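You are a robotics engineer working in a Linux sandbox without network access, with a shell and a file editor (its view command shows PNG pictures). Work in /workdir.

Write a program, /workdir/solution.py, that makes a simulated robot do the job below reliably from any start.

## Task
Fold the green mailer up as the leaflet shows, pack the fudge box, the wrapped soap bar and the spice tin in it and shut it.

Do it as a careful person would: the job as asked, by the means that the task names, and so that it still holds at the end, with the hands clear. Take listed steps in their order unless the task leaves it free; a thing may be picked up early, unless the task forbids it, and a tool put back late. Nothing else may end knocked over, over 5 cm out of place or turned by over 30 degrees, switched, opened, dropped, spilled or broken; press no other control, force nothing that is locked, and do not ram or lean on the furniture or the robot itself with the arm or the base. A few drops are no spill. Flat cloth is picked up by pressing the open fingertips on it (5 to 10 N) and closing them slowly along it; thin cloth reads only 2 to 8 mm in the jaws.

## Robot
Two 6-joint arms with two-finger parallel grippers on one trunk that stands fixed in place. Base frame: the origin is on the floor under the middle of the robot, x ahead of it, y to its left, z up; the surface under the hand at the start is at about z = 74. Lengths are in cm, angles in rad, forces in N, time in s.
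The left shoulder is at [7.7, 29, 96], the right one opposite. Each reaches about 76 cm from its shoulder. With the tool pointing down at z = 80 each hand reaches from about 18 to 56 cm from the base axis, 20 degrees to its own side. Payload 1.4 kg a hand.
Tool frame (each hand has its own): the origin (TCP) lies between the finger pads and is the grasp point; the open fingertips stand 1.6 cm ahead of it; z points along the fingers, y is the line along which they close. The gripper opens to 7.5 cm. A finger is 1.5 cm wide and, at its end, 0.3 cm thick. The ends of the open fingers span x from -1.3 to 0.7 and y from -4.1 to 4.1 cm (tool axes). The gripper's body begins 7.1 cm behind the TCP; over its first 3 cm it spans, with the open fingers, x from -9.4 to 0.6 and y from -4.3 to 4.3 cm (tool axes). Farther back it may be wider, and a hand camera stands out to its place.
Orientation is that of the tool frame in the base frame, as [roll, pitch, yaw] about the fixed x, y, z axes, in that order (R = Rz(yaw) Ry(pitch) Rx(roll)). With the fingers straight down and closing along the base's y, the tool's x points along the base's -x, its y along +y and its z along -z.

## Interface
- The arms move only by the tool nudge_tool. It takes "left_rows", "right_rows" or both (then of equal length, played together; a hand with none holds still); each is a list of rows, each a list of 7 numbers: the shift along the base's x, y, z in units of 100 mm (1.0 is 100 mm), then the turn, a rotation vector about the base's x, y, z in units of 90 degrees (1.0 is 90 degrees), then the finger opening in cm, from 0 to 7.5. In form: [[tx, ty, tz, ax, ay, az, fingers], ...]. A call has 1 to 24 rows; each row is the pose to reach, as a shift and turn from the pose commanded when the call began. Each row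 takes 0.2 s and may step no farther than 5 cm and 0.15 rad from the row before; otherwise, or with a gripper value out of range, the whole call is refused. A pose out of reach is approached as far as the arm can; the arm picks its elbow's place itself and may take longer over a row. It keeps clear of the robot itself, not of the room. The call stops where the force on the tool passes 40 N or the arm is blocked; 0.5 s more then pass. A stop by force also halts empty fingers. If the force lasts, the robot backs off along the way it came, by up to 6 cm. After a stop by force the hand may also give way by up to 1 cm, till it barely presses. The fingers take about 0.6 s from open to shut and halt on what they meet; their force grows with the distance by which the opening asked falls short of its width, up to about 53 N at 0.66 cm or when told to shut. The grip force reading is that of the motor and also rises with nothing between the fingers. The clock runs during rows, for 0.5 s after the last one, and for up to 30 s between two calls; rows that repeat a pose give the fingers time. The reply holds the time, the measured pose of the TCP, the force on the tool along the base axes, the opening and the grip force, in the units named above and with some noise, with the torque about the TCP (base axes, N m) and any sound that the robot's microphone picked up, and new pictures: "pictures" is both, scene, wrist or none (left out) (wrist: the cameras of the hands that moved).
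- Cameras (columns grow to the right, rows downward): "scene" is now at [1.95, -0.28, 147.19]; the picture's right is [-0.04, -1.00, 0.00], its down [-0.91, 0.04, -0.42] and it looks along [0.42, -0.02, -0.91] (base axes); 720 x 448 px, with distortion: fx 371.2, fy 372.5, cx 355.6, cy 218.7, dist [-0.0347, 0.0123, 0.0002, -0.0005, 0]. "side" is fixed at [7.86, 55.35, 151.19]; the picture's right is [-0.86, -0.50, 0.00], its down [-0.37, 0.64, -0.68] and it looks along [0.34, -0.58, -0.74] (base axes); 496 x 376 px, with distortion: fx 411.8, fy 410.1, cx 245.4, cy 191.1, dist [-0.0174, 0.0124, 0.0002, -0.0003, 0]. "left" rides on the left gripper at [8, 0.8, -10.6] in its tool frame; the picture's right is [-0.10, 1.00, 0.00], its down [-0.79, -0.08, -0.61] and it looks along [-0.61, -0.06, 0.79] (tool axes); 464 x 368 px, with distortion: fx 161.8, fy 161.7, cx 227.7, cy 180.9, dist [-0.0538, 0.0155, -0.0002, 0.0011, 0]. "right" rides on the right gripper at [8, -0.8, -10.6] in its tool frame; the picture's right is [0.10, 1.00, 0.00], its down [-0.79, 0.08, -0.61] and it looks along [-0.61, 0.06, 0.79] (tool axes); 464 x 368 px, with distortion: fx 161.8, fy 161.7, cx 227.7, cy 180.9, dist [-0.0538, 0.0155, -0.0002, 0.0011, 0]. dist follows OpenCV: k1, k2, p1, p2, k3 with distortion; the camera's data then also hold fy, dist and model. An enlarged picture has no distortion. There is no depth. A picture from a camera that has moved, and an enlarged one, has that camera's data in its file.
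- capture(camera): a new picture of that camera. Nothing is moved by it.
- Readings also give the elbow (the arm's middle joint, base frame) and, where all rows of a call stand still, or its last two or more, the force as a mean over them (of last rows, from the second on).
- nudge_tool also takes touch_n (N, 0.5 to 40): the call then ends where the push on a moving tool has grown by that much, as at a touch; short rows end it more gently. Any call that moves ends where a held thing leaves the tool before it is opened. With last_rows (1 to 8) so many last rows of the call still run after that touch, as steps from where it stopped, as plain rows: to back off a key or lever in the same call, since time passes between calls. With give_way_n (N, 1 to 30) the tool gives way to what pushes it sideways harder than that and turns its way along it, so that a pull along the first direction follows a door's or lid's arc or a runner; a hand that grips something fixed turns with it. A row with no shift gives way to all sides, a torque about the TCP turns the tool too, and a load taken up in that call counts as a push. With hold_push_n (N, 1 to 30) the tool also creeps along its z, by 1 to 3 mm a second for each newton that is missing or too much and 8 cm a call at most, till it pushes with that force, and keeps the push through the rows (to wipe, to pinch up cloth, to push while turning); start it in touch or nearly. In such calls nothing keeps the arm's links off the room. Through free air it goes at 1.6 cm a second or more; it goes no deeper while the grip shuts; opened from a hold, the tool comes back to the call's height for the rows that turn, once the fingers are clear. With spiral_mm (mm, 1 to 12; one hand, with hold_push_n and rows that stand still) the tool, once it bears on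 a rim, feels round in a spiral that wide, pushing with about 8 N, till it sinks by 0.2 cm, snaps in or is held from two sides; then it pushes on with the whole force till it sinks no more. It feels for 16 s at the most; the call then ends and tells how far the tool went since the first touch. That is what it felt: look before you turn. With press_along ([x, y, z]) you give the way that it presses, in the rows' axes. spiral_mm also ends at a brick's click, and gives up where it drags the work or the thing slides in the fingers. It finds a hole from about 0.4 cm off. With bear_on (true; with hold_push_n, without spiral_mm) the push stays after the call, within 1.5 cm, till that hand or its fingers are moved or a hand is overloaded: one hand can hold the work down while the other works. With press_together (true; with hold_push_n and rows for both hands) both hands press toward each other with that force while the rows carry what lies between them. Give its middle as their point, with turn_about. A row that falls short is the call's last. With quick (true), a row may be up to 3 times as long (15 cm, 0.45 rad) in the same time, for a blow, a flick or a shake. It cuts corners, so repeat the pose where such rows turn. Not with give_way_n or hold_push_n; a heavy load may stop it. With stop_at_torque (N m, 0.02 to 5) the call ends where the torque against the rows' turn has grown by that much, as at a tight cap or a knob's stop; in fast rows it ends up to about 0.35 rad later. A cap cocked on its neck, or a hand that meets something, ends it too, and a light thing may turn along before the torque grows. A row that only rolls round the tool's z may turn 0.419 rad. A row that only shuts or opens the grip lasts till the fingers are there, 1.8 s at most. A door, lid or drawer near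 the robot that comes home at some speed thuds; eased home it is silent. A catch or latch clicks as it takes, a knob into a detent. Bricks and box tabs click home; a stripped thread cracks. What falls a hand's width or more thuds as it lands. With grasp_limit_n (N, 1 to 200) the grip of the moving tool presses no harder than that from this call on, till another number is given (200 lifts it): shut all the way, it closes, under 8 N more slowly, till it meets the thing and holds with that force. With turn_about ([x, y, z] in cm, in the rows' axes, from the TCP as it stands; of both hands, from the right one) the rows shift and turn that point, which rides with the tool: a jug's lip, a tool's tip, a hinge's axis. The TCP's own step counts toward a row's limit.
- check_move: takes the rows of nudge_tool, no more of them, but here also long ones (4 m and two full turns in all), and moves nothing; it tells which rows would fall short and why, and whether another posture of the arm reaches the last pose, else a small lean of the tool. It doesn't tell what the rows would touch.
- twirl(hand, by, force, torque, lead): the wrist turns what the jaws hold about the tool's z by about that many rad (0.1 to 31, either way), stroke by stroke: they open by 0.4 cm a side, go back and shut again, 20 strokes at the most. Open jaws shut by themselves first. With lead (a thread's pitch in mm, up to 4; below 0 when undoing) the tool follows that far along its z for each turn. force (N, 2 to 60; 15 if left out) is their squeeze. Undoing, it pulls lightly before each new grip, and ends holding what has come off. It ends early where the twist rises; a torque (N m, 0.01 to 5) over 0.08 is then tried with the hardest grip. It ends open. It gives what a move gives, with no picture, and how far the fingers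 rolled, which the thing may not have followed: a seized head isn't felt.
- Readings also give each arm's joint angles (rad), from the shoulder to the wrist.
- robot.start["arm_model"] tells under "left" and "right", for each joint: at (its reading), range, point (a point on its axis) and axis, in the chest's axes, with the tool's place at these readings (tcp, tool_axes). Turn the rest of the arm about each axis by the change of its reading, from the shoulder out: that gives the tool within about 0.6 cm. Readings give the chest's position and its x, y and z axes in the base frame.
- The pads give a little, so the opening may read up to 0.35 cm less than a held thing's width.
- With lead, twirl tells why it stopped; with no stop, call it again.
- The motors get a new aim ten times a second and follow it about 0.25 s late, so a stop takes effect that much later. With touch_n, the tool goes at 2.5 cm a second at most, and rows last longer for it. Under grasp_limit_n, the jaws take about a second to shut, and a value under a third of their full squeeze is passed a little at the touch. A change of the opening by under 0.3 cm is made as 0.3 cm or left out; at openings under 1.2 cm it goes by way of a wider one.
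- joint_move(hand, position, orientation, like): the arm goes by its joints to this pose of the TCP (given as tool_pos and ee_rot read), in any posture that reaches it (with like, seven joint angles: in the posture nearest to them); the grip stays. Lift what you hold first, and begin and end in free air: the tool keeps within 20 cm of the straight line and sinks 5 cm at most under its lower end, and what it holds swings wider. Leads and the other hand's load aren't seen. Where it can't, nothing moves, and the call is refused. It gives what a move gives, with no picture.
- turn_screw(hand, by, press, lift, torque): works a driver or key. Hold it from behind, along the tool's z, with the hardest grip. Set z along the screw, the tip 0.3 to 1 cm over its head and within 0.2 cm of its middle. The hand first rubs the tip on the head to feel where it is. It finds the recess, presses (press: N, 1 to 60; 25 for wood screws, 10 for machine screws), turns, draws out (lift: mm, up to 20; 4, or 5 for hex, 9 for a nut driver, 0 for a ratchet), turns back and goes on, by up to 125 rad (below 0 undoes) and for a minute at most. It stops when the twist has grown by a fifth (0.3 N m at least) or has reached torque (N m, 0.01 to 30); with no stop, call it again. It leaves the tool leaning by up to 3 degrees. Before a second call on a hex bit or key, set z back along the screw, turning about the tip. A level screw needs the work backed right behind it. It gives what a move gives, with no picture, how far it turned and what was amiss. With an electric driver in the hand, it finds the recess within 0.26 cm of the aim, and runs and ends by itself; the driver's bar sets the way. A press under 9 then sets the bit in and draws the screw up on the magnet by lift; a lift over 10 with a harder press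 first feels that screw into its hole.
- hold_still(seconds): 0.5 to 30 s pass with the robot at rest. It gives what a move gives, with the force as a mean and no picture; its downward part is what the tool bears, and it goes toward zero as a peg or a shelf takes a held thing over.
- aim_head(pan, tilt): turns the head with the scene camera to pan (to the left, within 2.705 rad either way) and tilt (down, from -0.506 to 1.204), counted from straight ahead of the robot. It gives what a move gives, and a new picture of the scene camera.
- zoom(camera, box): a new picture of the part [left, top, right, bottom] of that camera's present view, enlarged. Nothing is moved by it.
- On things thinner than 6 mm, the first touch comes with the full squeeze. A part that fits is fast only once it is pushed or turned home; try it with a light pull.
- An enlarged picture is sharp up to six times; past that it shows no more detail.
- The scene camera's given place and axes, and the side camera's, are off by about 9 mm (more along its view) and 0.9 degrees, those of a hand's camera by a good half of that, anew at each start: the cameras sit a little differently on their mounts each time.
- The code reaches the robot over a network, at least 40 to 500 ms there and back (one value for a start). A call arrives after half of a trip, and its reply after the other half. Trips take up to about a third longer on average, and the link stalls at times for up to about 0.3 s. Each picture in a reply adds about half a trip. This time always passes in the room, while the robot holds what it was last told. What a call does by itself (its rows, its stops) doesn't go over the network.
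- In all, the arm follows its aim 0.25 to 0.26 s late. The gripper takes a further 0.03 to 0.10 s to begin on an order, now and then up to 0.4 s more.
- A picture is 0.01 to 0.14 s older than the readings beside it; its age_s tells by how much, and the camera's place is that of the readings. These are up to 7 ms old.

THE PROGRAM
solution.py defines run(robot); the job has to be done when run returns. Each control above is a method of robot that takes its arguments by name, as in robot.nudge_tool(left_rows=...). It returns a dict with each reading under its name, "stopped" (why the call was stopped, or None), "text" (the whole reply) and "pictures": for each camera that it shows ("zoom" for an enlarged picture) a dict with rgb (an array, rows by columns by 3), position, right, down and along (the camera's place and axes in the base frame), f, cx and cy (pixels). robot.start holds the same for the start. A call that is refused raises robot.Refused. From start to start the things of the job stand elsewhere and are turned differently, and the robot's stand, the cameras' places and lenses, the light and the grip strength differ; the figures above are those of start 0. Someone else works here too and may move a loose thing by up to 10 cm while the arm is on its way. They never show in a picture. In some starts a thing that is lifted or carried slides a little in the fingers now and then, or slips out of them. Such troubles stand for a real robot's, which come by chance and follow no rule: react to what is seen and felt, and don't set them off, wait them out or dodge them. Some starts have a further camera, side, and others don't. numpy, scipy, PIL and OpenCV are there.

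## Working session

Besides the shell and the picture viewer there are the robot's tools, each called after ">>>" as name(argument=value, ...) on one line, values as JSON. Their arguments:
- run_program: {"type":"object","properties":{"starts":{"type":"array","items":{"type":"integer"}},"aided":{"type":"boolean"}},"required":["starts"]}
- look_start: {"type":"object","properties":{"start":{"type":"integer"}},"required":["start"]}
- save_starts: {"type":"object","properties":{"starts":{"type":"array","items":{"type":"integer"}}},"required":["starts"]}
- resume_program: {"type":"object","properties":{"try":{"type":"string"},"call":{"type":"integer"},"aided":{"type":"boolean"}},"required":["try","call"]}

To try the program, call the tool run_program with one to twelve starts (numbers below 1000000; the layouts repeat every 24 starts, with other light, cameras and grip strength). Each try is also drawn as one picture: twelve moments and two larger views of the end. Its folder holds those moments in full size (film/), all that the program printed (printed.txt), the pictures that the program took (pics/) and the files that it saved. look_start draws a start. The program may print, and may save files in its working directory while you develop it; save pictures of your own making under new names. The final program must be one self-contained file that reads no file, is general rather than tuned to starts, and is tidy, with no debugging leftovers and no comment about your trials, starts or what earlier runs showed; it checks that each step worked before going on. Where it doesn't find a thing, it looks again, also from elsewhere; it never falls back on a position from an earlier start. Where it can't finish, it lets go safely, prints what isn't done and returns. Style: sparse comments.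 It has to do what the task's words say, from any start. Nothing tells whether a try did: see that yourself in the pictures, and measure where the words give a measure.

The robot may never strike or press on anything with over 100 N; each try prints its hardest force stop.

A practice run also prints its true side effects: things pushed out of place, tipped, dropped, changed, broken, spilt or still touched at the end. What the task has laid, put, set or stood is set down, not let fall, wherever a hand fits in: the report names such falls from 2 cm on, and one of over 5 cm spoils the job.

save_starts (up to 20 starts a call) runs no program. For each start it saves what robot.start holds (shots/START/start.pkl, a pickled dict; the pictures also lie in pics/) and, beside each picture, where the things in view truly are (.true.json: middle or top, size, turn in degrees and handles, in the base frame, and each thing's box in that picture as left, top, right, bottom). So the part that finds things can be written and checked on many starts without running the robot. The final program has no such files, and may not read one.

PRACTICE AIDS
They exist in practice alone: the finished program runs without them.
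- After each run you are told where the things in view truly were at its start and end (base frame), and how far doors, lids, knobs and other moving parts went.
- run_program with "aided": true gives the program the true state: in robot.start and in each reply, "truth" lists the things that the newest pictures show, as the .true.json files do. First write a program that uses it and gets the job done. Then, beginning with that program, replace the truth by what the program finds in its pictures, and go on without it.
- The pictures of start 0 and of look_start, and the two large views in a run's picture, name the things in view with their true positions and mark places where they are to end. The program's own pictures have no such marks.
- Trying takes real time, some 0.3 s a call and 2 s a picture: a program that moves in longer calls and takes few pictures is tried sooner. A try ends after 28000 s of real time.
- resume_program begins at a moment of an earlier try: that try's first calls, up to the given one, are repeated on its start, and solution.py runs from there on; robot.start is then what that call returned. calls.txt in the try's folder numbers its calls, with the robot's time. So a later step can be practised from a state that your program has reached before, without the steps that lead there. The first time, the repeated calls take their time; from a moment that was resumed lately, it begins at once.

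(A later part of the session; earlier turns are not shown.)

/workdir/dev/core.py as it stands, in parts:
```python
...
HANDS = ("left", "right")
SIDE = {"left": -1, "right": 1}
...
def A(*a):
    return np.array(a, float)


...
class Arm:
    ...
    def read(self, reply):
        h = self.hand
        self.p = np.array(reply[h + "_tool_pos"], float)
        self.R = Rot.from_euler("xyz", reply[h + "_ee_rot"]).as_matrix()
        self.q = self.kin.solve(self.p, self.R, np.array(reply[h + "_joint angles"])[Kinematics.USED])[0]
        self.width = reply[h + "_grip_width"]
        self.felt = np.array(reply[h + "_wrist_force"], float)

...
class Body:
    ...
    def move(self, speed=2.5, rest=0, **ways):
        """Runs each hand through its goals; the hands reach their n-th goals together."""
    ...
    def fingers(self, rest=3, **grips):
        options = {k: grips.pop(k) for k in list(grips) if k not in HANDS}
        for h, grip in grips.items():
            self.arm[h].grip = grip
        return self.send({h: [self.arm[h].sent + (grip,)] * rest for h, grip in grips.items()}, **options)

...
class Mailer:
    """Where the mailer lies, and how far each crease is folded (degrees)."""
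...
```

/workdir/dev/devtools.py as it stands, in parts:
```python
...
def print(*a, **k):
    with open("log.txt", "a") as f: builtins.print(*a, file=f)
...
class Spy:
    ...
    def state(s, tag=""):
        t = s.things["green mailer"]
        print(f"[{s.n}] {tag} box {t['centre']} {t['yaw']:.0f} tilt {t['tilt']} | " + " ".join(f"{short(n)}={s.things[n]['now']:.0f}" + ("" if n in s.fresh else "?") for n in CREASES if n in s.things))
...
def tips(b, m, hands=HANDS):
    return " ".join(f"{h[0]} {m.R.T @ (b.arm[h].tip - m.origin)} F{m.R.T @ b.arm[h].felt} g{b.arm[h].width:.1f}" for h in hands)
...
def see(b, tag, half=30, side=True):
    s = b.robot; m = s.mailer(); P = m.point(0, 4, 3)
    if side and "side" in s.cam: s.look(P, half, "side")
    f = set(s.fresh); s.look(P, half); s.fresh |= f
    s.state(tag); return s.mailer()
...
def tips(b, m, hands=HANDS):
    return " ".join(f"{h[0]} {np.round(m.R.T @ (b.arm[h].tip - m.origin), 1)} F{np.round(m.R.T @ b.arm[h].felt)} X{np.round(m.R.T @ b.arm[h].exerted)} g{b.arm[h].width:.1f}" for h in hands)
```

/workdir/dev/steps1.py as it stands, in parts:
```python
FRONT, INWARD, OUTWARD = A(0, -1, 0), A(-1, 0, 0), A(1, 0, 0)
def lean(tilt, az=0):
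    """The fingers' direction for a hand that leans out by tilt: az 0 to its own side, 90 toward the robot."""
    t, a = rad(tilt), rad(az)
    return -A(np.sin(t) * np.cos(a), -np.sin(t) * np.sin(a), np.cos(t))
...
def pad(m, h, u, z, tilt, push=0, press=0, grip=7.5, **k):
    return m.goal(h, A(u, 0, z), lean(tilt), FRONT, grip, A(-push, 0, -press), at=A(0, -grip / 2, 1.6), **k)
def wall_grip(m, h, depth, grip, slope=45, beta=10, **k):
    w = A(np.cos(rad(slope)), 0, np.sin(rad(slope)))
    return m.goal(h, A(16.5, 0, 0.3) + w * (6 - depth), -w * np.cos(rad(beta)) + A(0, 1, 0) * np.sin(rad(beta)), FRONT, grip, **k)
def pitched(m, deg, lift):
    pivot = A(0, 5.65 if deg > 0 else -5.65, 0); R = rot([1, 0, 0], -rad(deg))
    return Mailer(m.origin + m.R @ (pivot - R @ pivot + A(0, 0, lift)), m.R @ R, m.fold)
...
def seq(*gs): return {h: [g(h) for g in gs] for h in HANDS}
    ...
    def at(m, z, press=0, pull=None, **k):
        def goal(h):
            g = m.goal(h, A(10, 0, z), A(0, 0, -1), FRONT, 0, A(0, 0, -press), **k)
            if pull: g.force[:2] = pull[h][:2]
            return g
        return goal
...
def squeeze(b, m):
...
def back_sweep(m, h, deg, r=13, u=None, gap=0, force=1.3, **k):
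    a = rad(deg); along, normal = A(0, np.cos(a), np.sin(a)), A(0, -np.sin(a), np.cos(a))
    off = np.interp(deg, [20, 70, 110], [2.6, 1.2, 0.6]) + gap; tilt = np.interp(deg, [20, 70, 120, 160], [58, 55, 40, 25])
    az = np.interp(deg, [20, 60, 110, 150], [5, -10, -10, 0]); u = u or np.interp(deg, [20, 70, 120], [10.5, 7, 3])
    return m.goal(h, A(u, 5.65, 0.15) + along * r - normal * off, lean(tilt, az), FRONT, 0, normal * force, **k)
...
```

```bash
cd /workdir && cat dev/devtools.py dev/steps1.py dev/exp07.py dev/l.sh
```

```text
import json, pickle, os, builtins
def print(*a, **k):
    with open("log.txt", "a") as f: builtins.print(*a, file=f)
np.set_printoptions(precision=2, suppress=True, linewidth=200)
TRUE = {"front wall": "front", "back wall": "back", "lid": "lid"}
for _h in HANDS:
    TRUE.update({f"{_h} outer wall": f"{_h} outer", f"{_h} wall top": f"{_h} top", f"{_h} inner wall": f"{_h} inner",
                 f"{_h} front ear": f"{_h} front ear", f"{_h} back ear": f"{_h} back ear", f"{_h} lid wing": f"{_h} wing"})
def short(n): return "".join(w[0] for w in n.split()).upper() if " " in n else n
class Spy:
    """Wraps the robot in development: logs odd reply lines and collects the truth."""
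    def __init__(s, robot):
        s.robot = robot; s.start = robot.start; s.Refused = robot.Refused; s.things = {}; s.n = 0; s.t = 0; s.cam = {}; s.fresh = set(); s.log = []
        s.note(robot.start, "start")
    def note(s, r, name):
        s.t = r.get("t", s.t); s.cam.update(r.get("pictures") or {})
        for l in r["text"].split("\n"):
            if not re.match(r"(t:|stops so far|left_|right_|chest|head pan|(left|right) joints allow|[0-9.]+ times|$)", l) and name != "check_move": print(f"  >>[{s.n}]", l[:230])
        s.fresh = set()
        for t in r.get("truth") or []:
            n = t["name"].replace("green mailer ", ""); n = TRUE.get(n, "flap" if "flap" in n else n)
            s.things[n] = t; s.fresh.add(n)
        s.derive()
    def derive(s):
        T = s.things; F = s.fresh
        if "green mailer" not in F: return
        c = A(*T["green mailer"]["centre"]); a = rad(T["green mailer"]["yaw"])
        vs = [A(*T[f"{h} {n}"]["axis"]) * -SIDE[h] for h in HANDS for n in ("outer", "top", "inner") if f"{h} {n}" in F]
        us = [(A(*T[f"{h} outer"]["pivot"]) - c) * SIDE[h] for h in HANDS if f"{h} outer" in F]
        u = unit(sum(us)) if us else A(np.cos(a), np.sin(a), 0)
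        v = unit(sum(vs)) if vs else np.cross([0, 0, 1], u); v = unit(v - u * (u @ v)); w = np.cross(u, v)
        s.R = np.stack([u, v, w], 1); s.c = c
        def ang(part, sign):
            d = [A(*T[f"{h} {part}"]["axis"]) * -SIDE[h] for h in HANDS if f"{h} {part}" in F]
            return np.degrees(np.arctan2(sign * sum(d) @ w, sum(d) @ v)) if d else None
        def put(n, val):
            if n not in F and val is not None: T[n] = dict(now=(val + 60) % 360 - 60); F.add(n)
        put("front", ang("front ear", -1)); put("back", ang("back ear", 1))
        l = ang("wing", 1)
        if l is not None and "back" in F: put("lid", l - T["back"]["now"])
    def __getattr__(s, name):
        f = getattr(s.robot, name)
        def call(*a, **k):
            r = f(*a, **k); s.n += 1; s.note(r, name); return r
        return call
    def mailer(s):
        t = s.things["green mailer"]; a = rad(t["yaw"] + 90); a = (a + np.pi / 2) % np.pi - np.pi / 2
        return Mailer.at(t["centre"][0], t["centre"][1], a, {n: v["now"] for n, v in s.things.items() if "now" in v})
    def state(s, tag=""):
        t = s.things["green mailer"]
        print(f"[{s.n}] {tag} box {t['centre']} {t['yaw']:.0f} tilt {t['tilt']} | " + " ".join(f"{short(n)}={s.things[n]['now']:.0f}" + ("" if n in s.fresh else "?") for n in CREASES if n in s.things))
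    def look(s, P, half, cam="scene"):
        c = s.cam[cam]; d = np.asarray(P) - c["position"]; z = d @ c["along"]
        x = c["cx"] + c["f"] * (d @ c["right"]) / z; y = c["cy"] + c["f"] * (d @ c["down"]) / z
        H, W = c["rgb"].shape[:2]; w = min(W / 2, c["f"] * half / z); hh = w * H / W
        x = np.clip(x, w, W - w); y = np.clip(y, hh, H - hh)
        return s.zoom(camera=cam, box=[int(x - w), int(y - hh), int(x + w), int(y + hh)])
def tips(b, m, hands=HANDS):
    return " ".join(f"{h[0]} {m.R.T @ (b.arm[h].tip - m.origin)} F{m.R.T @ b.arm[h].felt} g{b.arm[h].width:.1f}" for h in hands)
def checkpoint(b, name, extra=None):
    s = b.robot
    st = {k: v for k, v in s.start.items() if k != "pictures"}
    pickle.dump(dict(n=s.n, start=st, arm={h: {k: v for k, v in vars(a).items() if k != "kin"} for h, a in b.arm.items()}, things=s.things, cam=s.cam, extra=extra), open(f"ck_{name}.pkl", "wb"))
    print(f"CHECKPOINT {name} call {s.n}")
def begin(robot, resume=None):
    s = Spy(robot)
    if not resume: return Body(s), s, None
    ck = pickle.load(open("/workdir/runs/%s/ck_%s.pkl" % resume, "rb"))
    s.start = ck["start"]; s.things = ck["things"] | s.things; s.cam = ck["cam"] | s.cam; s.n = ck["n"]
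    b = Body(s)
    for h, a in b.arm.items(): vars(a).update(ck["arm"][h])
    return b, s, ck["extra"]
def see(b, tag, half=30, side=True):
    s = b.robot; m = s.mailer(); P = m.point(0, 4, 3)
    if side and "side" in s.cam: s.look(P, half, "side")
    f = set(s.fresh); s.look(P, half); s.fresh |= f
    s.state(tag); return s.mailer()
LOG = []
_take = Body.take
def _logtake(b, r):
    _take(b, r)
    for h, a in b.arm.items(): LOG.append(dict(h=h, n=b.robot.n, q=a.q, cmd=a.kin.solve(*a.sent, a.q)[0], F=a.felt, M=np.array(r[h + "_moment"]), want=a.want, ff=a.force, lead=a.lead, stop=r["stopped"]))
    pickle.dump(LOG, open("log.pkl", "wb"))
    return r
Body.take = _logtake
def tips(b, m, hands=HANDS):
    return " ".join(f"{h[0]} {np.round(m.R.T @ (b.arm[h].tip - m.origin), 1)} F{np.round(m.R.T @ b.arm[h].felt)} X{np.round(m.R.T @ b.arm[h].exerted)} g{b.arm[h].width:.1f}" for h in hands)

FRONT, INWARD, OUTWARD = A(0, -1, 0), A(-1, 0, 0), A(1, 0, 0)
def lean(tilt, az=0):
    """The fingers' direction for a hand that leans out by tilt: az 0 to its own side, 90 toward the robot."""
    t, a = rad(tilt), rad(az)
    return -A(np.sin(t) * np.cos(a), -np.sin(t) * np.sin(a), np.cos(t))
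def slant(out, front):
    return -A(np.tan(rad(out)), -np.tan(rad(front)), 1)
def pad(m, h, u, z, tilt, push=0, press=0, grip=7.5, **k):
    return m.goal(h, A(u, 0, z), lean(tilt), FRONT, grip, A(-push, 0, -press), at=A(0, -grip / 2, 1.6), **k)
def wall_grip(m, h, depth, grip, slope=45, beta=10, **k):
    w = A(np.cos(rad(slope)), 0, np.sin(rad(slope)))
    return m.goal(h, A(16.5, 0, 0.3) + w * (6 - depth), -w * np.cos(rad(beta)) + A(0, 1, 0) * np.sin(rad(beta)), FRONT, grip, **k)
def pitched(m, deg, lift):
    pivot = A(0, 5.65 if deg > 0 else -5.65, 0); R = rot([1, 0, 0], -rad(deg))
    return Mailer(m.origin + m.R @ (pivot - R @ pivot + A(0, 0, lift)), m.R @ R, m.fold)
def park(b):
    b.move(speed=4, **{h: [Goal(A(27, -SIDE[h] * 40, 98), DOWN, 0, by_joints=True)] for h in HANDS})
def seq(*gs): return {h: [g(h) for g in gs] for h in HANDS}
def drag(b, m, to):
    def at(m, z, press=0, pull=None, **k):
        def goal(h):
            g = m.goal(h, A(10, 0, z), A(0, 0, -1), FRONT, 0, A(0, 0, -press), **k)
            if pull: g.force[:2] = pull[h][:2]
            return g
        return goal
    b.move(speed=4, **seq(at(m, 6, by_joints=True)))
    b.move(speed=1.5, rest=1, **seq(at(m, 0.3), at(m, 0.3, 5)))
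    n = 5
    for s in list(np.arange(1, n + 1) / n) + [1.1]:
        k = Mailer.at(*(m.origin + (to.origin - m.origin) * s)[:2], m.turn + (to.turn - m.turn) * s)
        b.move(speed=1.5, **seq(at(k, 0.3, 5, {h: b.arm[h].exerted for h in HANDS})))
    b.move(speed=1.5, **seq(at(k, 0.3), at(k, 5)))
def squeeze(b, m):
    b.move(speed=3, **seq(lambda h: pad(m, h, 23.7, 5, 10, by_joints=True)))
    b.move(speed=1, **seq(lambda h: pad(m, h, 23.7, 0, 10, 0, 0.5)))
    b.move(speed=1, **seq(lambda h: pad(m, h, 22.5, 0, 10, 2, 1), lambda h: pad(m, h, 22.5, 0, 10, 6, 1), lambda h: pad(m, h, 22.5, 0, 15, 11, 1)))
    print("squeeze", tips(b, m))
    def arc(u, z, t, f, g=7.5): return lambda h: pad(m, h, u, z, t, f, -0.7, g)
    b.move(speed=0.7, **seq(arc(22.5, 0, 15, 11), arc(22.45, 0.7, 16, 10), arc(22, 1.9, 18, 8), arc(20.8, 2.8, 22, 5), arc(19, 3, 27, 2.5), arc(18.1, 2.9, 30, 2)))
    print("raised", tips(b, m)); b.robot.state()
    b.move(speed=0.7, **seq(arc(18.3, 2.5, 35, 1.5, 2.5), lambda h: wall_grip(m, h, 3, 2, 50, 10)))
    print("around", tips(b, m)); b.robot.state()
    b.fingers(left=0, right=0, rest=3)
def brake(b):
    def hold(k, press=0, slope=45):
        def g(h):
            g = wall_grip(k, h, 3, 0, slope, 10); g.force = A(0, 0, -press); return g
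        return g
    m = Mailer.at(29, 0, 0)
    b.move(speed=1.5, **seq(hold(pitched(m, 0, 1)), hold(pitched(m, 15, 0), 1), hold(pitched(m, 35, 0), 2), hold(pitched(m, 55, 0), 3)))
    print(tips(b, pitched(m, 55, 0))); see(b, "tail", side=False)
    n = Mailer.at(35, 0, 0)
    b.move(speed=1.5, **seq(hold(pitched(m, 30, 0)), hold(pitched(m, 0, 1)), hold(pitched(n, 0, 1)), hold(pitched(n, -15, 0), 1), hold(pitched(n, -30, 0), 2), hold(pitched(n, -45, 0), 3)))
    print(tips(b, pitched(n, -45, 0))); see(b, "nose", side=False)
    b.move(speed=1.5, **seq(hold(pitched(n, -20, 0)), hold(pitched(n, 0, 0))))
    b.fingers(left=2.5, right=2.5, rest=2)
    b.move(speed=2, **seq(lambda h: wall_grip(n, h, 0, 3.5, 42, 10), lambda h: wall_grip(n, h, -4, 3.5, 45, 10)))
def holder(m, h, u, v, z=0.3, press=0, tilt=(8, 0), x=FRONT, **k):
    return m.goal(h, A(u, v, z), slant(*tilt), x, 0, A(0, 0, -press), **k)
def front_sweep(m, h, deg, gap=0, force=2.8, **k):
    a = rad(deg); along, normal = A(0, -np.cos(a), np.sin(a)), A(0, np.sin(a), np.cos(a))
    edge = A(6, -5.65, 0.15) + along * 6.2
    tip = edge + A(0, 0.2, -1.3) if deg < 75 else A(6, -5.65, 0.15) + along * np.interp(deg, [80, 150], [4.9, 4.4]) - normal * 0.2
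    push = unit(A(0, 1, 0.4)) if deg < 75 else normal
    return m.goal(h, tip - A(0, gap, 0), slant(np.interp(deg, [20, 110], [12, 27]), np.interp(deg, [60, 150], [14, 8])), OUTWARD, 3.5, push * force, at=A(0, 1.75, 1.6), **k)
def back_sweep(m, h, deg, r=13, u=None, gap=0, force=1.3, **k):
    a = rad(deg); along, normal = A(0, np.cos(a), np.sin(a)), A(0, -np.sin(a), np.cos(a))
    off = np.interp(deg, [20, 70, 110], [2.6, 1.2, 0.6]) + gap; tilt = np.interp(deg, [20, 70, 120, 160], [58, 55, 40, 25])
    az = np.interp(deg, [20, 60, 110, 150], [5, -10, -10, 0]); u = u or np.interp(deg, [20, 70, 120], [10.5, 7, 3])
    return m.goal(h, A(u, 5.65, 0.15) + along * r - normal * off, lean(tilt, az), FRONT, 0, normal * force, **k)
def hold_down(b, m, h, u, v, press=22, **k):
    b.move(speed=3, **{h: [holder(m, h, u, v, 12, **k), holder(m, h, u, v, 2, **k)]})
    b.move(speed=1, **{h: [holder(m, h, u, v, 0.3, 0, **k), holder(m, h, u, v, 0.3, press, **k)]})
def let_up(b, m, h, u, v, z=12, **k):
    b.move(speed=2, **{h: [holder(m, h, u, v, 0.3, 0, **k), holder(m, h, u, v, z, **k)]})
def raised(g, dz, **k): return Goal(g.p + A(0, 0, dz), g.R, g.grip, **k)
def fold_front(b, m):
    s = b.robot; d0 = m.fold["front"]
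    hold_down(b, m, "left", 5, 3.5)
    m = see(b, "held", side=False)
    g = front_sweep(m, "right", d0, 1.3, 0)
    b.move(speed=3, right=[raised(g, 9, by_joints=True), g])
    for ds in ((d0, 35, 50), (70, 85, 100), (120, 140), (155, 168)):
        b.move(speed=1, right=[front_sweep(m, "right", d) for d in ds])
        print(ds, tips(b, m)); s.state()
    see(b, "front flat")
    b.move(speed=2, right=[front_sweep(m, "right", d, 0, 0) for d in (150, 120, 90, 76)] + [raised(front_sweep(m, "right", 76, 0.5, 0), 8)])
    let_up(b, m, "left", 5, 3.5)
def fold_back(b, m):
    s = b.robot; d0 = m.fold["back"]
    k = dict(tilt=(5, 3), x=OUTWARD)
    hold_down(b, m, "left", 5.5, -2.5, 18, **k)
    m = see(b, "held", side=False); d0 = m.fold["back"]
    g = back_sweep(m, "right", d0, u=16.5, force=0, gap=0.3)
    b.move(speed=3, right=[raised(g, 12, by_joints=True), g])
    for ds in ((d0,), (35, 50), (65, 80), (92, 102)):
        b.move(speed=1.2, right=[back_sweep(m, "right", d, u=max(7, np.interp(d, [20, 70], [10.5, 7]))) for d in ds])
        print(ds, tips(b, m)); s.state()
    b.move(speed=2, right=[back_sweep(m, "right", d, u=7, force=0) for d in (85, 65, 48)])
    let_up(b, m, "left", 5.5, -2.5, **k)
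    m = see(b, "stage 1")
    hold_down(b, m, "left", 15.6, -1, 20, tilt=(32, 0))
    for ds in ((60, 75, 90), (105, 120), (135, 148), (156,)):
        b.move(speed=1.2, right=[back_sweep(m, "right", d, np.interp(d, [110, 150], [13, 9])) for d in ds])
        print(ds, tips(b, m)); s.state()
    see(b, "back flat")
    b.move(speed=2, right=[back_sweep(m, "right", d, np.interp(d, [110, 150], [13, 9]), force=0) for d in (135, 115, 95, 72)] + [back_sweep(m, "right", 70, u=20, force=0)])
    let_up(b, m, "left", 15.6, -1, tilt=(32, 0))
def run(robot):
    b, s, _ = begin(robot, ("015_start7", "dragged"))
    m = s.mailer()
    squeeze(b, m); checkpoint(b, "gripped")
    brake(b); m = see(b, "braked"); checkpoint(b, "braked")
    fold_front(b, m); m = see(b, "front"); checkpoint(b, "front")
    fold_back(b, m); m = see(b, "back"); checkpoint(b, "back")
#!/bin/bash
# l.sh [n]: log of the newest run(s)
for d in $(ls -d /workdir/runs/* | tail -${1:-1}); do echo "== $d"; cut -c1-${2:-200} $d/log.txt | sed 's/\. / /g; s/\.]/]/g; s/  */ /g; s/=-0/=0/g; s/ [A-Za-z]*=0?\?\( \|$\)/ /g; s/ [A-Za-z]*=0?\?\( \|$\)/ /g; s/ [A-Za-z]*=0?\?\( \|$\)/ /g'; grep -A12 Traceback $d/printed.txt; done
```

View /workdir/start0/pics/000_scene.png

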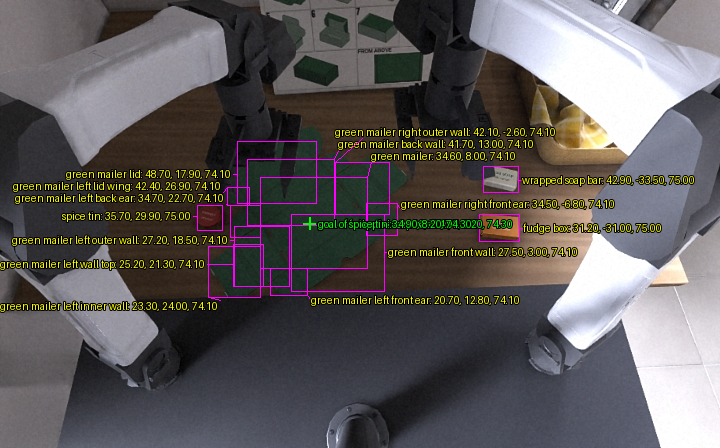

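```bash
cd /workdir && cat dev/plan.py dev/t1.py dev/mont.py; ls pics runs/018_start7 runs/018_start7/film; cat shots/7/pics/000_scene.true.json | head -c 3500
```

```text
import pickle, sys
exec(open('/workdir/dev/core.py').read())
np.set_printoptions(precision=2, suppress=True, linewidth=200)
S0 = pickle.load(open('/workdir/shots/0/start.pkl', 'rb'))
KIN = {h: Kinematics(S0["arm_model"][h], np.array(S0["chest position"])) for h in HANDS}
PROF = np.array([(1.6, -0.7, 0.3), (0.7, -1.35, 0.42), (-1.2, -2.9, 0.75), (-3.5, -5.0, 1.4), (-5, -6.8, 2.1), (-6.5, -9.4, 2.7)])
def cloud(g, hand):
    """points, radii, distance behind the tip"""
    P = []
    for z in np.r_[1.6, 1.1, np.arange(0.5, -6.6, -0.7)]:
        x0 = np.interp(-z, -PROF[:, 0], PROF[:, 1]); t = np.interp(-z, -PROF[:, 0], PROF[:, 2])
        for x in np.linspace(x0, 0.6, int((0.6 - x0) / 0.9) + 2):
            for s in (-1, 1):
                P += [(x, s * (g / 2 + t), z, 0)] + ([(x, s * g / 2, z, 0)] if g > 0.5 or x in (x0, 0.6) else [])
    w = max(5, g / 2 + 2.7)
    for x in np.linspace(-9.6, 0.8, 9):
        for y in np.linspace(-w, w, 8):
            for z in (-7.1, -8.5, -10): P.append((x, y, z, 0))
    for z in np.arange(-11, -18, -2.): P.append((-4.4, 0, z, 3.2))
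    for x in np.arange(-1, 8, 1.): P.append((x, 0, -12.8, 0.7))
    P.append((8.7, -0.8 * SIDE[hand], -11.7, 2.2))
    return np.array(P)
_C = {}
def hand_cloud(hand, p, R, g, q=None):
    c = _C.get((g, hand))
    if c is None: c = _C[(g, hand)] = cloud(g, hand)
    P = c[:, :3] @ R.T + p; r = c[:, 3]; back = 1.6 - c[:, 2]
    if q is not None:
        pts = KIN[hand].chain(q)[2]
        ex = [(pts[5] + R[:, 2] * -3.6, 4.2), (pts[3] + (pts[5] - pts[3]) * 0.35, 4.5), (pts[3], 4.5)] + [(pts[2] + (pts[3] - pts[2]) * s, 4) for s in (0, .2, .4, .6, .8)]
        P = np.vstack([P, [e[0] for e in ex]]); r = np.r_[r, [e[1] for e in ex]]; back = np.r_[back, [25] * len(ex)]
    return P, r, back
def panel_dist(P, name, placed):
    """distance to the card, and signed height over its plane"""
    R, t = placed[name]; L = (P - t) @ R; poly = np.array([p for p in PANELS[name][3] if not (name == "front" and abs(p[0]) < 2)])
    e = np.roll(poly, -1, 0) - poly; d = L[:, None, :2] - poly
    s = np.clip((d * e).sum(2) / (e * e).sum(1), 0, 1); dd = np.linalg.norm(d - s[..., None] * e, axis=2).min(1)
    inside = (e[:, 0] * d[..., 1] - e[:, 1] * d[..., 0] >= 0).all(1)
    return np.hypot(np.where(inside, 0, dd), L[:, 2]) - 0.15, L[:, 2], inside
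def margin(hand, q):
    K = KIN[hand]; m = np.minimum(q - K.range[:, 0], K.range[:, 1] - q); m[2] = min(m[2], q[2] - 0.45)
    return m
def report(m, goals, tag="", skip=(), q0={}, minback=2.0):
    placed = m.placed(); out = tag; C = {}
    for h, g in goals.items():
        q, e = KIN[h].solve(g.p, g.R, q0.get(h, KIN[h].at))
        if e > 0.05: q, e = KIN[h].solve(g.p, g.R, KIN[h].at)
        q0[h] = q
        P, r, back = C[h] = hand_cloud(h, g.p, g.R, g.grip or 0, q)
        sel = back > minback; mm = margin(h, q)
        d = sorted(((panel_dist(P[sel], n, placed)[0] - r[sel]).min(), n) for n in PANELS if n not in skip)
        low = back > 6; keep = (back > 6) & (P[:, 2] - r < 93) & (np.arange(len(P)) < len(P) - 5)
        out += f" | {h[0]} ik{e:.1f} j{mm.argmin()}:{mm.min():.2f} tab{(P[low, 2] - r[low]).min() - 74:.1f} x{(P[keep, 0] - r[keep]).min() if keep.any() else 99:.0f}..{(P[:, 0] + r).max():.0f} " + ",".join(f"{n}:{v:.1f}" for v, n in d[:2])
    if len(C) == 2:
        (P, r, _), (Q, s, _) = C.values()
        out += f" | hands {(np.linalg.norm(P[:, None] - Q, axis=2) - r[:, None] - s).min():.1f}"
    print(out)
def draw(m, goals, eye=(1, 0.0, -1), size=420, scale=7.5):
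    F = frame(eye, [0, -1, 0] if abs(unit(eye)[1]) < 0.9 else [1, 0, 0]); F = np.stack([F[:, 0], np.cross(F[:, 2], F[:, 0]), F[:, 2]], 1)
    if F[2, 1] > 0: F = F * A(-1, -1, 1)
    c = m.point(0, 2, 7); im = np.full((size, size, 3), 235, np.uint8); items = []
    pr = lambda P: (P - c) @ F
    for n, (R, t) in m.placed().items():
        Q = pr(np.c_[PANELS[n][3], np.zeros(len(PANELS[n][3]))] @ R.T + t); items.append((Q[:, 2].mean(), 'p', Q, abs(R[:, 2] @ unit([.3, .5, 1]))))
    for h, g in goals.items():
        P, r, _ = hand_cloud(h, g.p, g.R, g.grip or 0, KIN[h].solve(g.p, g.R, KIN[h].at)[0])
        items += [(q[2], 's', q, (rr, h)) for q, rr in zip(pr(P), r)]
    for _, k, Q, a in sorted(items, key=lambda i: -i[0]):
        if k == 'p':
            pp = (Q[:, :2] * scale + size / 2).astype(np.int32); cv2.fillPoly(im, [pp], (60, int(110 + 100 * a), 60)); cv2.polylines(im, [pp], True, (0, 0, 0))
        else: cv2.circle(im, tuple((Q[:2] * scale + size / 2).astype(int)), max(1, int(a[0] * scale)), (200, 60, 0) if a[1] == 'left' else (0, 60, 200), 1)
    return im
exec(open('/workdir/dev/plan.py').read()); exec(open('/workdir/dev/steps1.py').read())
m=Mailer.at(35,0,0,{'front':18,'back':22,'left top':30,'left inner':12,'right top':24,'right inner':22}); ims=[]
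print(m.R.T@(front_sweep(m,'right',18).p-m.origin))
for d in (18,50,85,120,165):
    k=m.but({'front':d}); g={'left':holder(k,'left',5,3.5),'right':front_sweep(k,'right',d)}
    report(k,g,f'F{d}')
m=m.but({'front':86})
for d in (22,40,70,100):
    k=m.but({'back':d}); g={'left':holder(k,'left',3,-2.5,tilt=(5,3),x=OUTWARD),'right':back_sweep(k,'right',d)}
    report(k,g,f'B{d}')
for d in (51,90,120,152):
    k=m.but({'back':d}); g={'left':holder(k,'left',15.6,-1,tilt=(32,0)),'right':back_sweep(k,'right',d,np.interp(d,[110,150],[13,9]))}
    report(k,g,f'B2 {d}')
import sys
from PIL import Image, ImageDraw
# usage: mont.py out cols width gain files...
out, cols, W, gain = sys.argv[1], int(sys.argv[2]), int(sys.argv[3]), float(sys.argv[4])
fs = sys.argv[5:]
ims = [Image.open(f).convert('RGB') for f in fs]
ims = [m.resize((W, int(m.size[1] * W / m.size[0])), Image.LANCZOS) for m in ims]
H = max(m.size[1] for m in ims)
o = Image.new('RGB', (cols * W, H * ((len(ims) + cols - 1) // cols)))
for i, m in enumerate(ims):
    m = m.point(lambda v: int(255 * (v / 255) ** (1 / gain)))
    ImageDraw.Draw(m).text((3, 3), fs[i].split('/')[-1][:-4], fill=(255, 255, 0))
    o.paste(m, ((i % cols) * W, (i // cols) * H))
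o.save(out)
pics:
all.png
leaf.png
m.png

runs/018_start7:
calls.txt
ck_braked.pkl
ck_gripped.pkl
film
film.png
log.pkl
log.txt
pics
printed.txt
solution.py

runs/018_start7/film:
00_22s.png
01_29s.png
02_29s.png
03_35s.png
04_41s.png
05_47s.png
06_47s.png
07_53s.png
08_59s.png
09_65s.png
10_65s.png
11_66s.png
{"time_s": 0.0, "things": [{"name": "green mailer", "centre": [36.7, -3.3, 74.1], "size": [19.6, 11.3, 0.3], "yaw": -53.0, "tilt": 0, "foot_top_z": [74.0, 74.3], "box": [318, 176, 427, 270]}, {"name": "fudge box", "centre": [35.0, -34.4, 75.0], "size": [7.5, 4.5, 2.0], "yaw": -104.0, "tilt": 0, "foot_top_z": [74.0, 76.0], "box": [504, 209, 546, 241]}, {"name": "green mailer inside", "top": [37.0, -3.1, 74.3], "size": [15.2, 8.6], "yaw": -53.0}, {"name": "wrapped soap bar", "centre": [49.4, -33.0, 75.0], "size": [7.0, 4.5, 2.0], "yaw": -94.0, "tilt": 0, "foot_top_z": [74.0, 76.0], "box": [491, 154, 525, 177]}, {"name": "spice tin", "centre": [44.8, 30.7, 75.0], "size": [5.0, 5.0, 2.0], "yaw": -104.0, "tilt": 0, "foot_top_z": [74.0, 76.0], "box": [200, 173, 226, 198]}, {"name": "green mailer right front ear", "centre": [37.0, -18.1, 74.1], "handles": [[38.4, -19.4, 74.1]], "moves": "turns", "axis": [-0.8, -0.6, 0.0], "pivot": [35.3, -16.2, 74.1], "now": -0.0, "shut_open": [90.0, 0.0], "box": [427, 203, 459, 236]}, {"name": "green mailer front wall", "centre": [29.7, -8.5, 74.1], "moves": "turns", "axis": [-0.6, 0.8, 0.0], "pivot": [32.1, -6.7, 74.1], "now": 0.0, "shut_open": [90.0, 0.0], "box": [352, 215, 445, 293]}, {"name": "green mailer right outer wall", "centre": [44.4, -13.7, 74.1], "moves": "turns", "axis": [-0.8, -0.6, 0.0], "pivot": [42.5, -11.2, 74.1], "now": -0.0, "shut_open": [90.0, 0.0], "box": [393, 162, 449, 214]}, {"name": "green mailer right wall top",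 "centre": [46.4, -16.4, 74.1], "moves": "turns", "axis": [-0.8, -0.6, 0.0], "pivot": [46.2, -16.1, 74.1], "now": 0.0, "shut_open": [90.0, 0.0], "box": [415, 162, 450, 198]}, {"name": "green mailer left outer wall", "centre": [28.9, 7.0, 74.1], "moves": "turns", "axis": [0.8, 0.6, 0.0], "pivot": [30.8, 4.5, 74.1], "now": -0.0, "shut_open": [90.0, 0.0], "box": [292, 226, 351, 288]}, {"name": "green mailer left wall top", "centre": [26.9, 9.7, 74.1], "moves": "turns", "axis": [0.8, 0.6, 0.0], "pivot": [27.1, 9.4, 74.1], "now": 0.0, "shut_open": [90.0, 0.0], "box": [291, 245, 323, 288]}, {"name": "green mailer right inner wall", "centre": [48.4, -19.1, 74.1], "handles": [[49.7, -20.8, 74.1]], "moves": "turns", "axis": [-0.8, -0.6, 0.0], "pivot": [46.6, -16.6, 74.1], "now": 0.0, "shut_open": [90.0, 0.0], "box": [417, 149, 469, 196]}, {"name": "green mailer left front ear", "centre": [22.6, 1.2, 74.1], "handles": [[21.8, 2.9, 74.1]], "moves": "turns", "axis": [0.8, 0.6, 0.0], "pivot": [23.9, -1.0, 74.1], "now": -0.0, "shut_open": [90.0, 0.0], "box": [333, 270, 370, 302]}, {"name": "green mailer left inner wall", "centre": [24.9, 12.4, 74.1], "handles": [[23.6, 14.2, 74.1]], "moves": "turns", "axis": [0.8, 0.6, 0.0], "pivot": [26.7, 10.0, 74.1], "now": 0.0, "shut_open": [90.0, 0.0], "box": [266, 247, 322, 306]}, {"name": "green mailer left back ear", "centre": [36.3, 11.4, 74.1], "handles": [[34.9, 12.7, 74.1]], "moves": "turns", "axis": [0.8, 0.6, 0.0], "pivot": [38.0, 9.5, 74.1], "now": 0.0, "shut_open": [90.0, 0.0], "box": [291, 205, 318, 238]}, {"name": "green mailer back wall", "centre": [43.6, 1.9, 74.1], "moves": "turns", "axis": [0.6, -0.8, 0.0], "pivot": [41.2, 0.0, 74.1], "now": -0.0, "shut_open": [90.0, 0.0], "box": [302, 159, 391, 225]}]}
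```

View /workdir/pics/leaf.png

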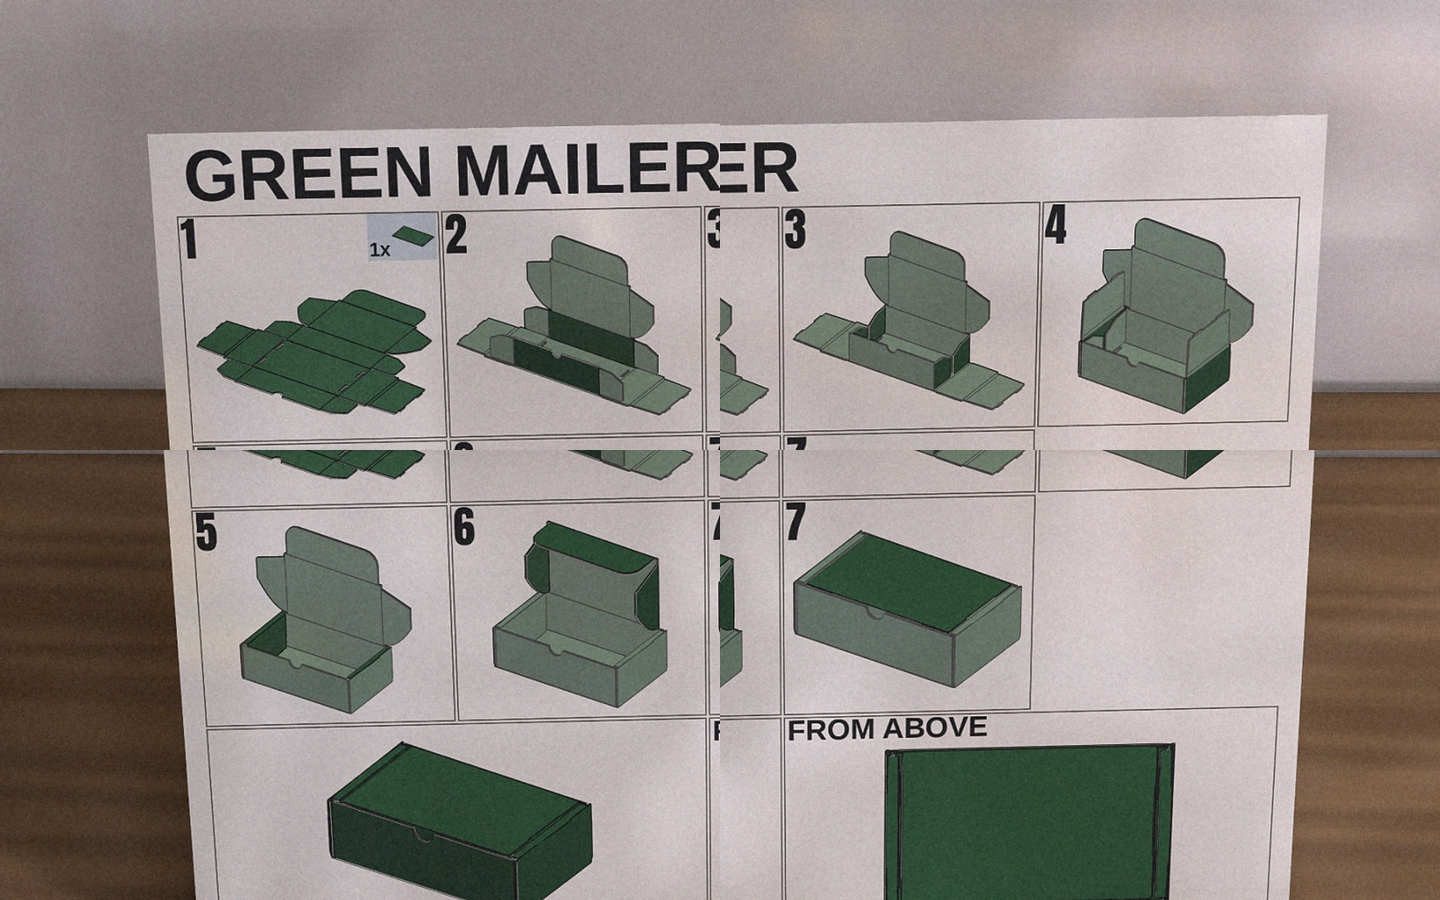

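View /workdir/runs/018_start7/film.png

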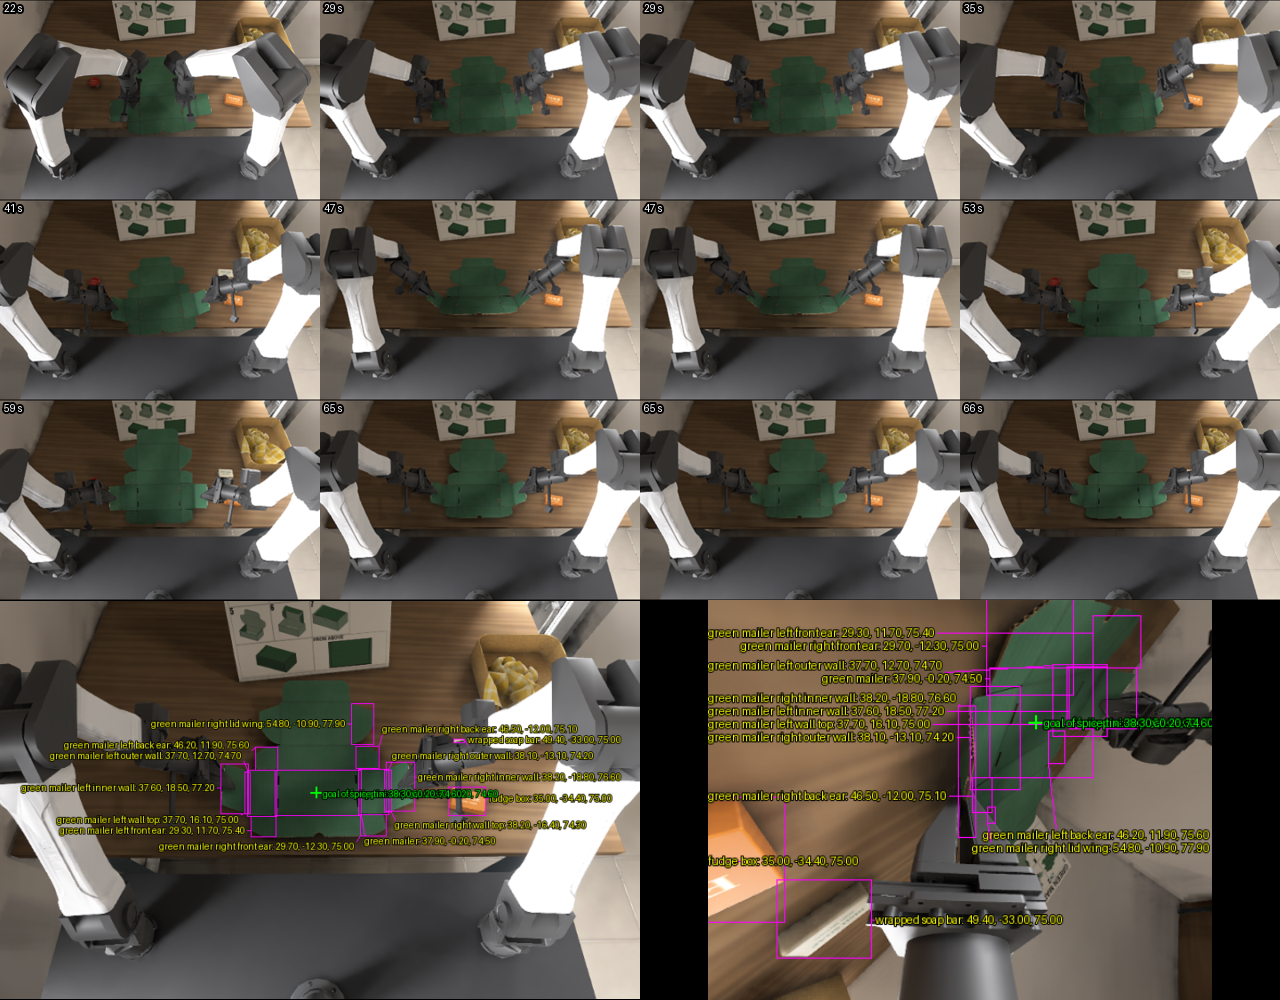

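```bash
cd /workdir && python3 - <<'E'
import re
s=open('dev/steps1.py').read()
a=s.index('def squeeze'); b=s.index('def holder')
s=s[:a]+'''def squeeze(b, m):
    for attempt in range(3):
        b.move(speed=3, **seq(lambda h: pad(m, h, 23.9, 5, 10, by_joints=True)))
        b.move(speed=1, **seq(lambda h: pad(m, h, 23.9, 0, 10, 0, 1)))
        b.move(speed=1, **seq(lambda h: pad(m, h, 22.7, 0, 10, 2, 1.5), lambda h: pad(m, h, 22.7, 0, 10, 6, 2), lambda h: pad(m, h, 22.7, 0, 11, 12, 5)))
        print("squeeze", tips(b, m))
        def arc(u, z, t, f, g=7.5): return lambda h: pad(m, h, u, z, t, f, -0.7, g)
        b.move(speed=1.5, **seq(arc(22.65, 0.5, 13, 12), arc(22.2, 1.9, 17, 9)))
        print("lifted", tips(b, m)); b.robot.state()
        if all(SIDE[h] * (m.R.T @ (b.arm[h].tip + b.arm[h].R[:, 1] * -SIDE[h] * 3.75 - m.origin))[0] > 20 for h in HANDS): break
        print("RETRY")
        b.move(speed=2, **seq(arc(22, 4, 15, 0), arc(24, 5, 10, 0)))
        m = see(b, "retry", side=False)
    b.move(speed=0.7, **seq(arc(20.8, 2.8, 22, 5), arc(19, 3, 27, 2.5), arc(18.1, 2.9, 30, 2)))
    print("raised", tips(b, m)); b.robot.state()
    b.move(speed=0.7, **seq(arc(18.3, 2.5, 35, 1.5, 2.5), lambda h: wall_grip(m, h, 3, 2, 50, 0)))
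    print("around", tips(b, m)); b.robot.state()
    b.fingers(left=0, right=0, rest=3)
def brake(b):
    def hold(k, press=0, slope=45):
        def g(h):
            g = wall_grip(k, h, 3, 0, slope, 0); g.force = A(0, 0, -press); return g
        return g
    m = Mailer.at(29, 0, 0)
    b.move(speed=1.5, **seq(hold(pitched(m, 0, 1)), hold(pitched(m, 15, 0), 1), hold(pitched(m, 35, 0), 3), hold(pitched(m, 55, 0), 5)))
    print(tips(b, pitched(m, 55, 0))); see(b, "tail", side=False)
    n = Mailer.at(36, 0, 0)
    b.move(speed=1.5, **seq(hold(pitched(m, 30, 0)), hold(pitched(m, 0, 1)), hold(pitched(n, 0, 1)), hold(pitched(n, -15, 0), 1), hold(pitched(n, -30, 0), 3), hold(pitched(n, -45, 0), 5)))
    print(tips(b, pitched(n, -45, 0))); see(b, "nose", side=False)
    n = Mailer.at(35, 0, 0)
    b.move(speed=1.5, **seq(hold(pitched(n, -20, 0)), hold(pitched(n, 0, 0))))
    b.fingers(left=2.5, right=2.5, rest=2)
    b.move(speed=2, **seq(lambda h: wall_grip(n, h, 0, 3.5, 42, 0), lambda h: wall_grip(n, h, -4, 3.5, 45, 0)))
'''+s[b:]
s=s.replace('''    k = dict(tilt=(5, 3), x=OUTWARD)
''','''    k = dict(tilt=(5, 3), x=OUTWARD)
    b.move(speed=3, right=[m.goal("right", A(20, 0, 15), lean(30), FRONT, 0, by_joints=True)])
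''').replace('back_sweep(m, "right", 70, u=20, force=0)','back_sweep(m, "right", 70, u=16, force=0)')
open('dev/steps1.py','w').write(s)
s=open('dev/devtools.py').read()
s+='''
_send = Body.send
def _strict(b, rows, **k):
    ok = _send(b, rows, **k)
    if not ok and not k.get("touch_n") and not getattr(b, "lenient", 0):
        see(b, "ABORT"); raise RuntimeError("stopped")
    return ok
Body.send = _strict
'''
open('dev/devtools.py','w').write(s)
E
cat dev/core.py dev/devtools.py dev/steps1.py dev/exp07.py > solution.py
```

```text
(no output)
```

>>> resume_program(try="015_start7", call=15, aided=true)

```text
start 7: the program crashed; ended at 69 s after 23 calls; force stops 0; side effects: gift box is still touched; picture: runs/022_start7/film.png
truly, at the start (base frame, cm): green mailer middle [36.7, -3.3, 74.1], turned -53.0 degrees; fudge box middle [35.0, -34.4, 75.0], turned -104.0 degrees; green mailer inside top [37.0, -3.1, 74.3], turned -53.0 degrees; wrapped soap bar middle [49.4, -33.0, 75.0], turned -94.0 degrees; spice tin middle [44.8, 30.7, 75.0], turned -104.0 degrees; green mailer right front ear middle [37.0, -18.1, 74.1], turned to -0.0 degrees (shut 90.0, open 0.0); green mailer front wall middle [29.7, -8.5, 74.1], turned to 0.0 degrees (shut 90.0, open 0.0); green mailer right outer wall middle [44.4, -13.7, 74.1], turned to -0.0 degrees (shut 90.0, open 0.0); green mailer right wall top middle [46.4, -16.4, 74.1], turned to 0.0 degrees (shut 90.0, open 0.0); green mailer left outer wall middle [28.9, 7.0, 74.1], turned to -0.0 degrees (shut 90.0, open 0.0); green mailer left wall top middle [26.9, 9.7, 74.1], turned to 0.0 degrees (shut 90.0, open 0.0); green mailer right inner wall middle [48.4, -19.1, 74.1], turned to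 0.0 degrees (shut 90.0, open 0.0); green mailer left front ear middle [22.6, 1.2, 74.1], turned to -0.0 degrees (shut 90.0, open 0.0); green mailer left inner wall middle [24.9, 12.4, 74.1], turned to 0.0 degrees (shut 90.0, open 0.0); green mailer left back ear middle [36.3, 11.4, 74.1], turned to 0.0 degrees (shut 90.0, open 0.0); green mailer back wall middle [43.6, 1.9, 74.1], turned to -0.0 degrees (shut 90.0, open 0.0)
truly, at the end (base frame, cm): green mailer middle [32.4, 0.0, 74.1], turned -86.0 degrees; fudge box middle [35.0, -34.4, 75.0], turned -104.0 degrees; green mailer inside top [32.8, 0.0, 74.3], turned -86.0 degrees; wrapped soap bar middle [50.2, -32.9, 75.0], turned -94.0 degrees; spice tin middle [45.1, 30.9, 75.0], turned -102.0 degrees; green mailer back wall middle [41.0, 0.6, 74.1], turned to 0.0 degrees (shut 90.0, open 0.0); green mailer left outer wall middle [31.4, 12.8, 74.2], turned to 0.5 degrees (shut 90.0, open 0.0); green mailer left back ear middle [40.0, 12.6, 74.2], turned to 0.2 degrees (shut 90.0, open 0.0); green mailer front wall middle [23.7, -0.7, 74.2], turned to 0.1 degrees (shut 90.0, open 0.0); green mailer right front ear middle [24.7, -12.6, 74.2], turned to 0.1 degrees (shut 90.0, open 0.0); green mailer left wall top middle [31.1, 16.2, 74.2], turned to -0.3 degrees (shut 90.0, open 0.0); green mailer left front ear middle [22.9, 11.3, 74.2], turned to 0.1 degrees (shut 90.0, open 0.0); green mailer left inner wall middle [30.8, 19.5, 74.2], turned to -0.2 degrees (shut 90.0, open 0.0); green mailer left lid wing middle [48.8, 12.2, 74.2], turned to 0.1 degrees (shut 90.0, open 0.0); green mailer lid middle [49.6, 1.3, 74.2], turned to -0.0 degrees (shut 90.0, open 0.0); green mailer right outer wall middle [33.4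, -12.9, 74.2], turned to 0.2 degrees (shut 90.0, open 0.0)
truly, parts that move: green mailer right front ear turns from 90 (shut) to 0 (open) degrees: -0 at the start, -0 to 0.1 on the way, 0.1 at the end; green mailer front wall turns from 90 (shut) to 0 (open) degrees: 0 at the start, 0 to 0.1 on the way, 0.1 at the end; green mailer right outer wall turns from 90 (shut) to 0 (open) degrees: -0 at the start, -0 to 1.2 on the way, 0.2 at the end; green mailer right wall top turns from 90 (shut) to 0 (open) degrees: 0 at the start, -0.2 to 7 on the way, -0.2 at the end; green mailer left outer wall turns from 90 (shut) to 0 (open) degrees: -0 at the start, -0 to 0.5 on the way, 0.5 at the end; green mailer left wall top turns from 90 (shut) to 0 (open) degrees: 0 at the start, -0.3 to 9.2 on the way, -0.3 at the end; green mailer right inner wall turns from 90 (shut) to 0 (open) degrees: 0 at the start, -0.1 to 7 on the way, -0.1 at the end; green mailer left front ear turns from 90 (shut) to 0 (open) degrees: -0 at the start, -0 to 0.1 on the way, 0.1 at the end
Traceback (most recent call last):
  File "solution.py", line 541, in run
    fold_front(b, m); m = see(b, "front"); checkpoint(b, "front")
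    ~~~~~~~~~~^^^^^^
  File "solution.py", line 508, in fold_front
    b.move(speed=3, right=[raised(g, 9, by_joints=True), g])
    ~~~~~~^^^^^^^^^^^^^^^^^^^^^^^^^^^^^^^^^^^^^^^^^^^^^^^^^^
  File "solution.py", line 195, in move
    return self.send({h: r + r[-1:] * rest for h, r in rows.items()}, **options)
           ~~~~~~~~~^^^^^^^^^^^^^^^^^^^^^^^^^^^^^^^^^^^^^^^^^^^^^^^^^^^^^^^^^^^^
  File "solution.py", line 415, in _strict
    see(b, "ABORT"); raise RuntimeError("stopped")
                     ^^^^^^^^^^^^^^^^^^^^^^^^^^^^^
RuntimeError: stopped
```

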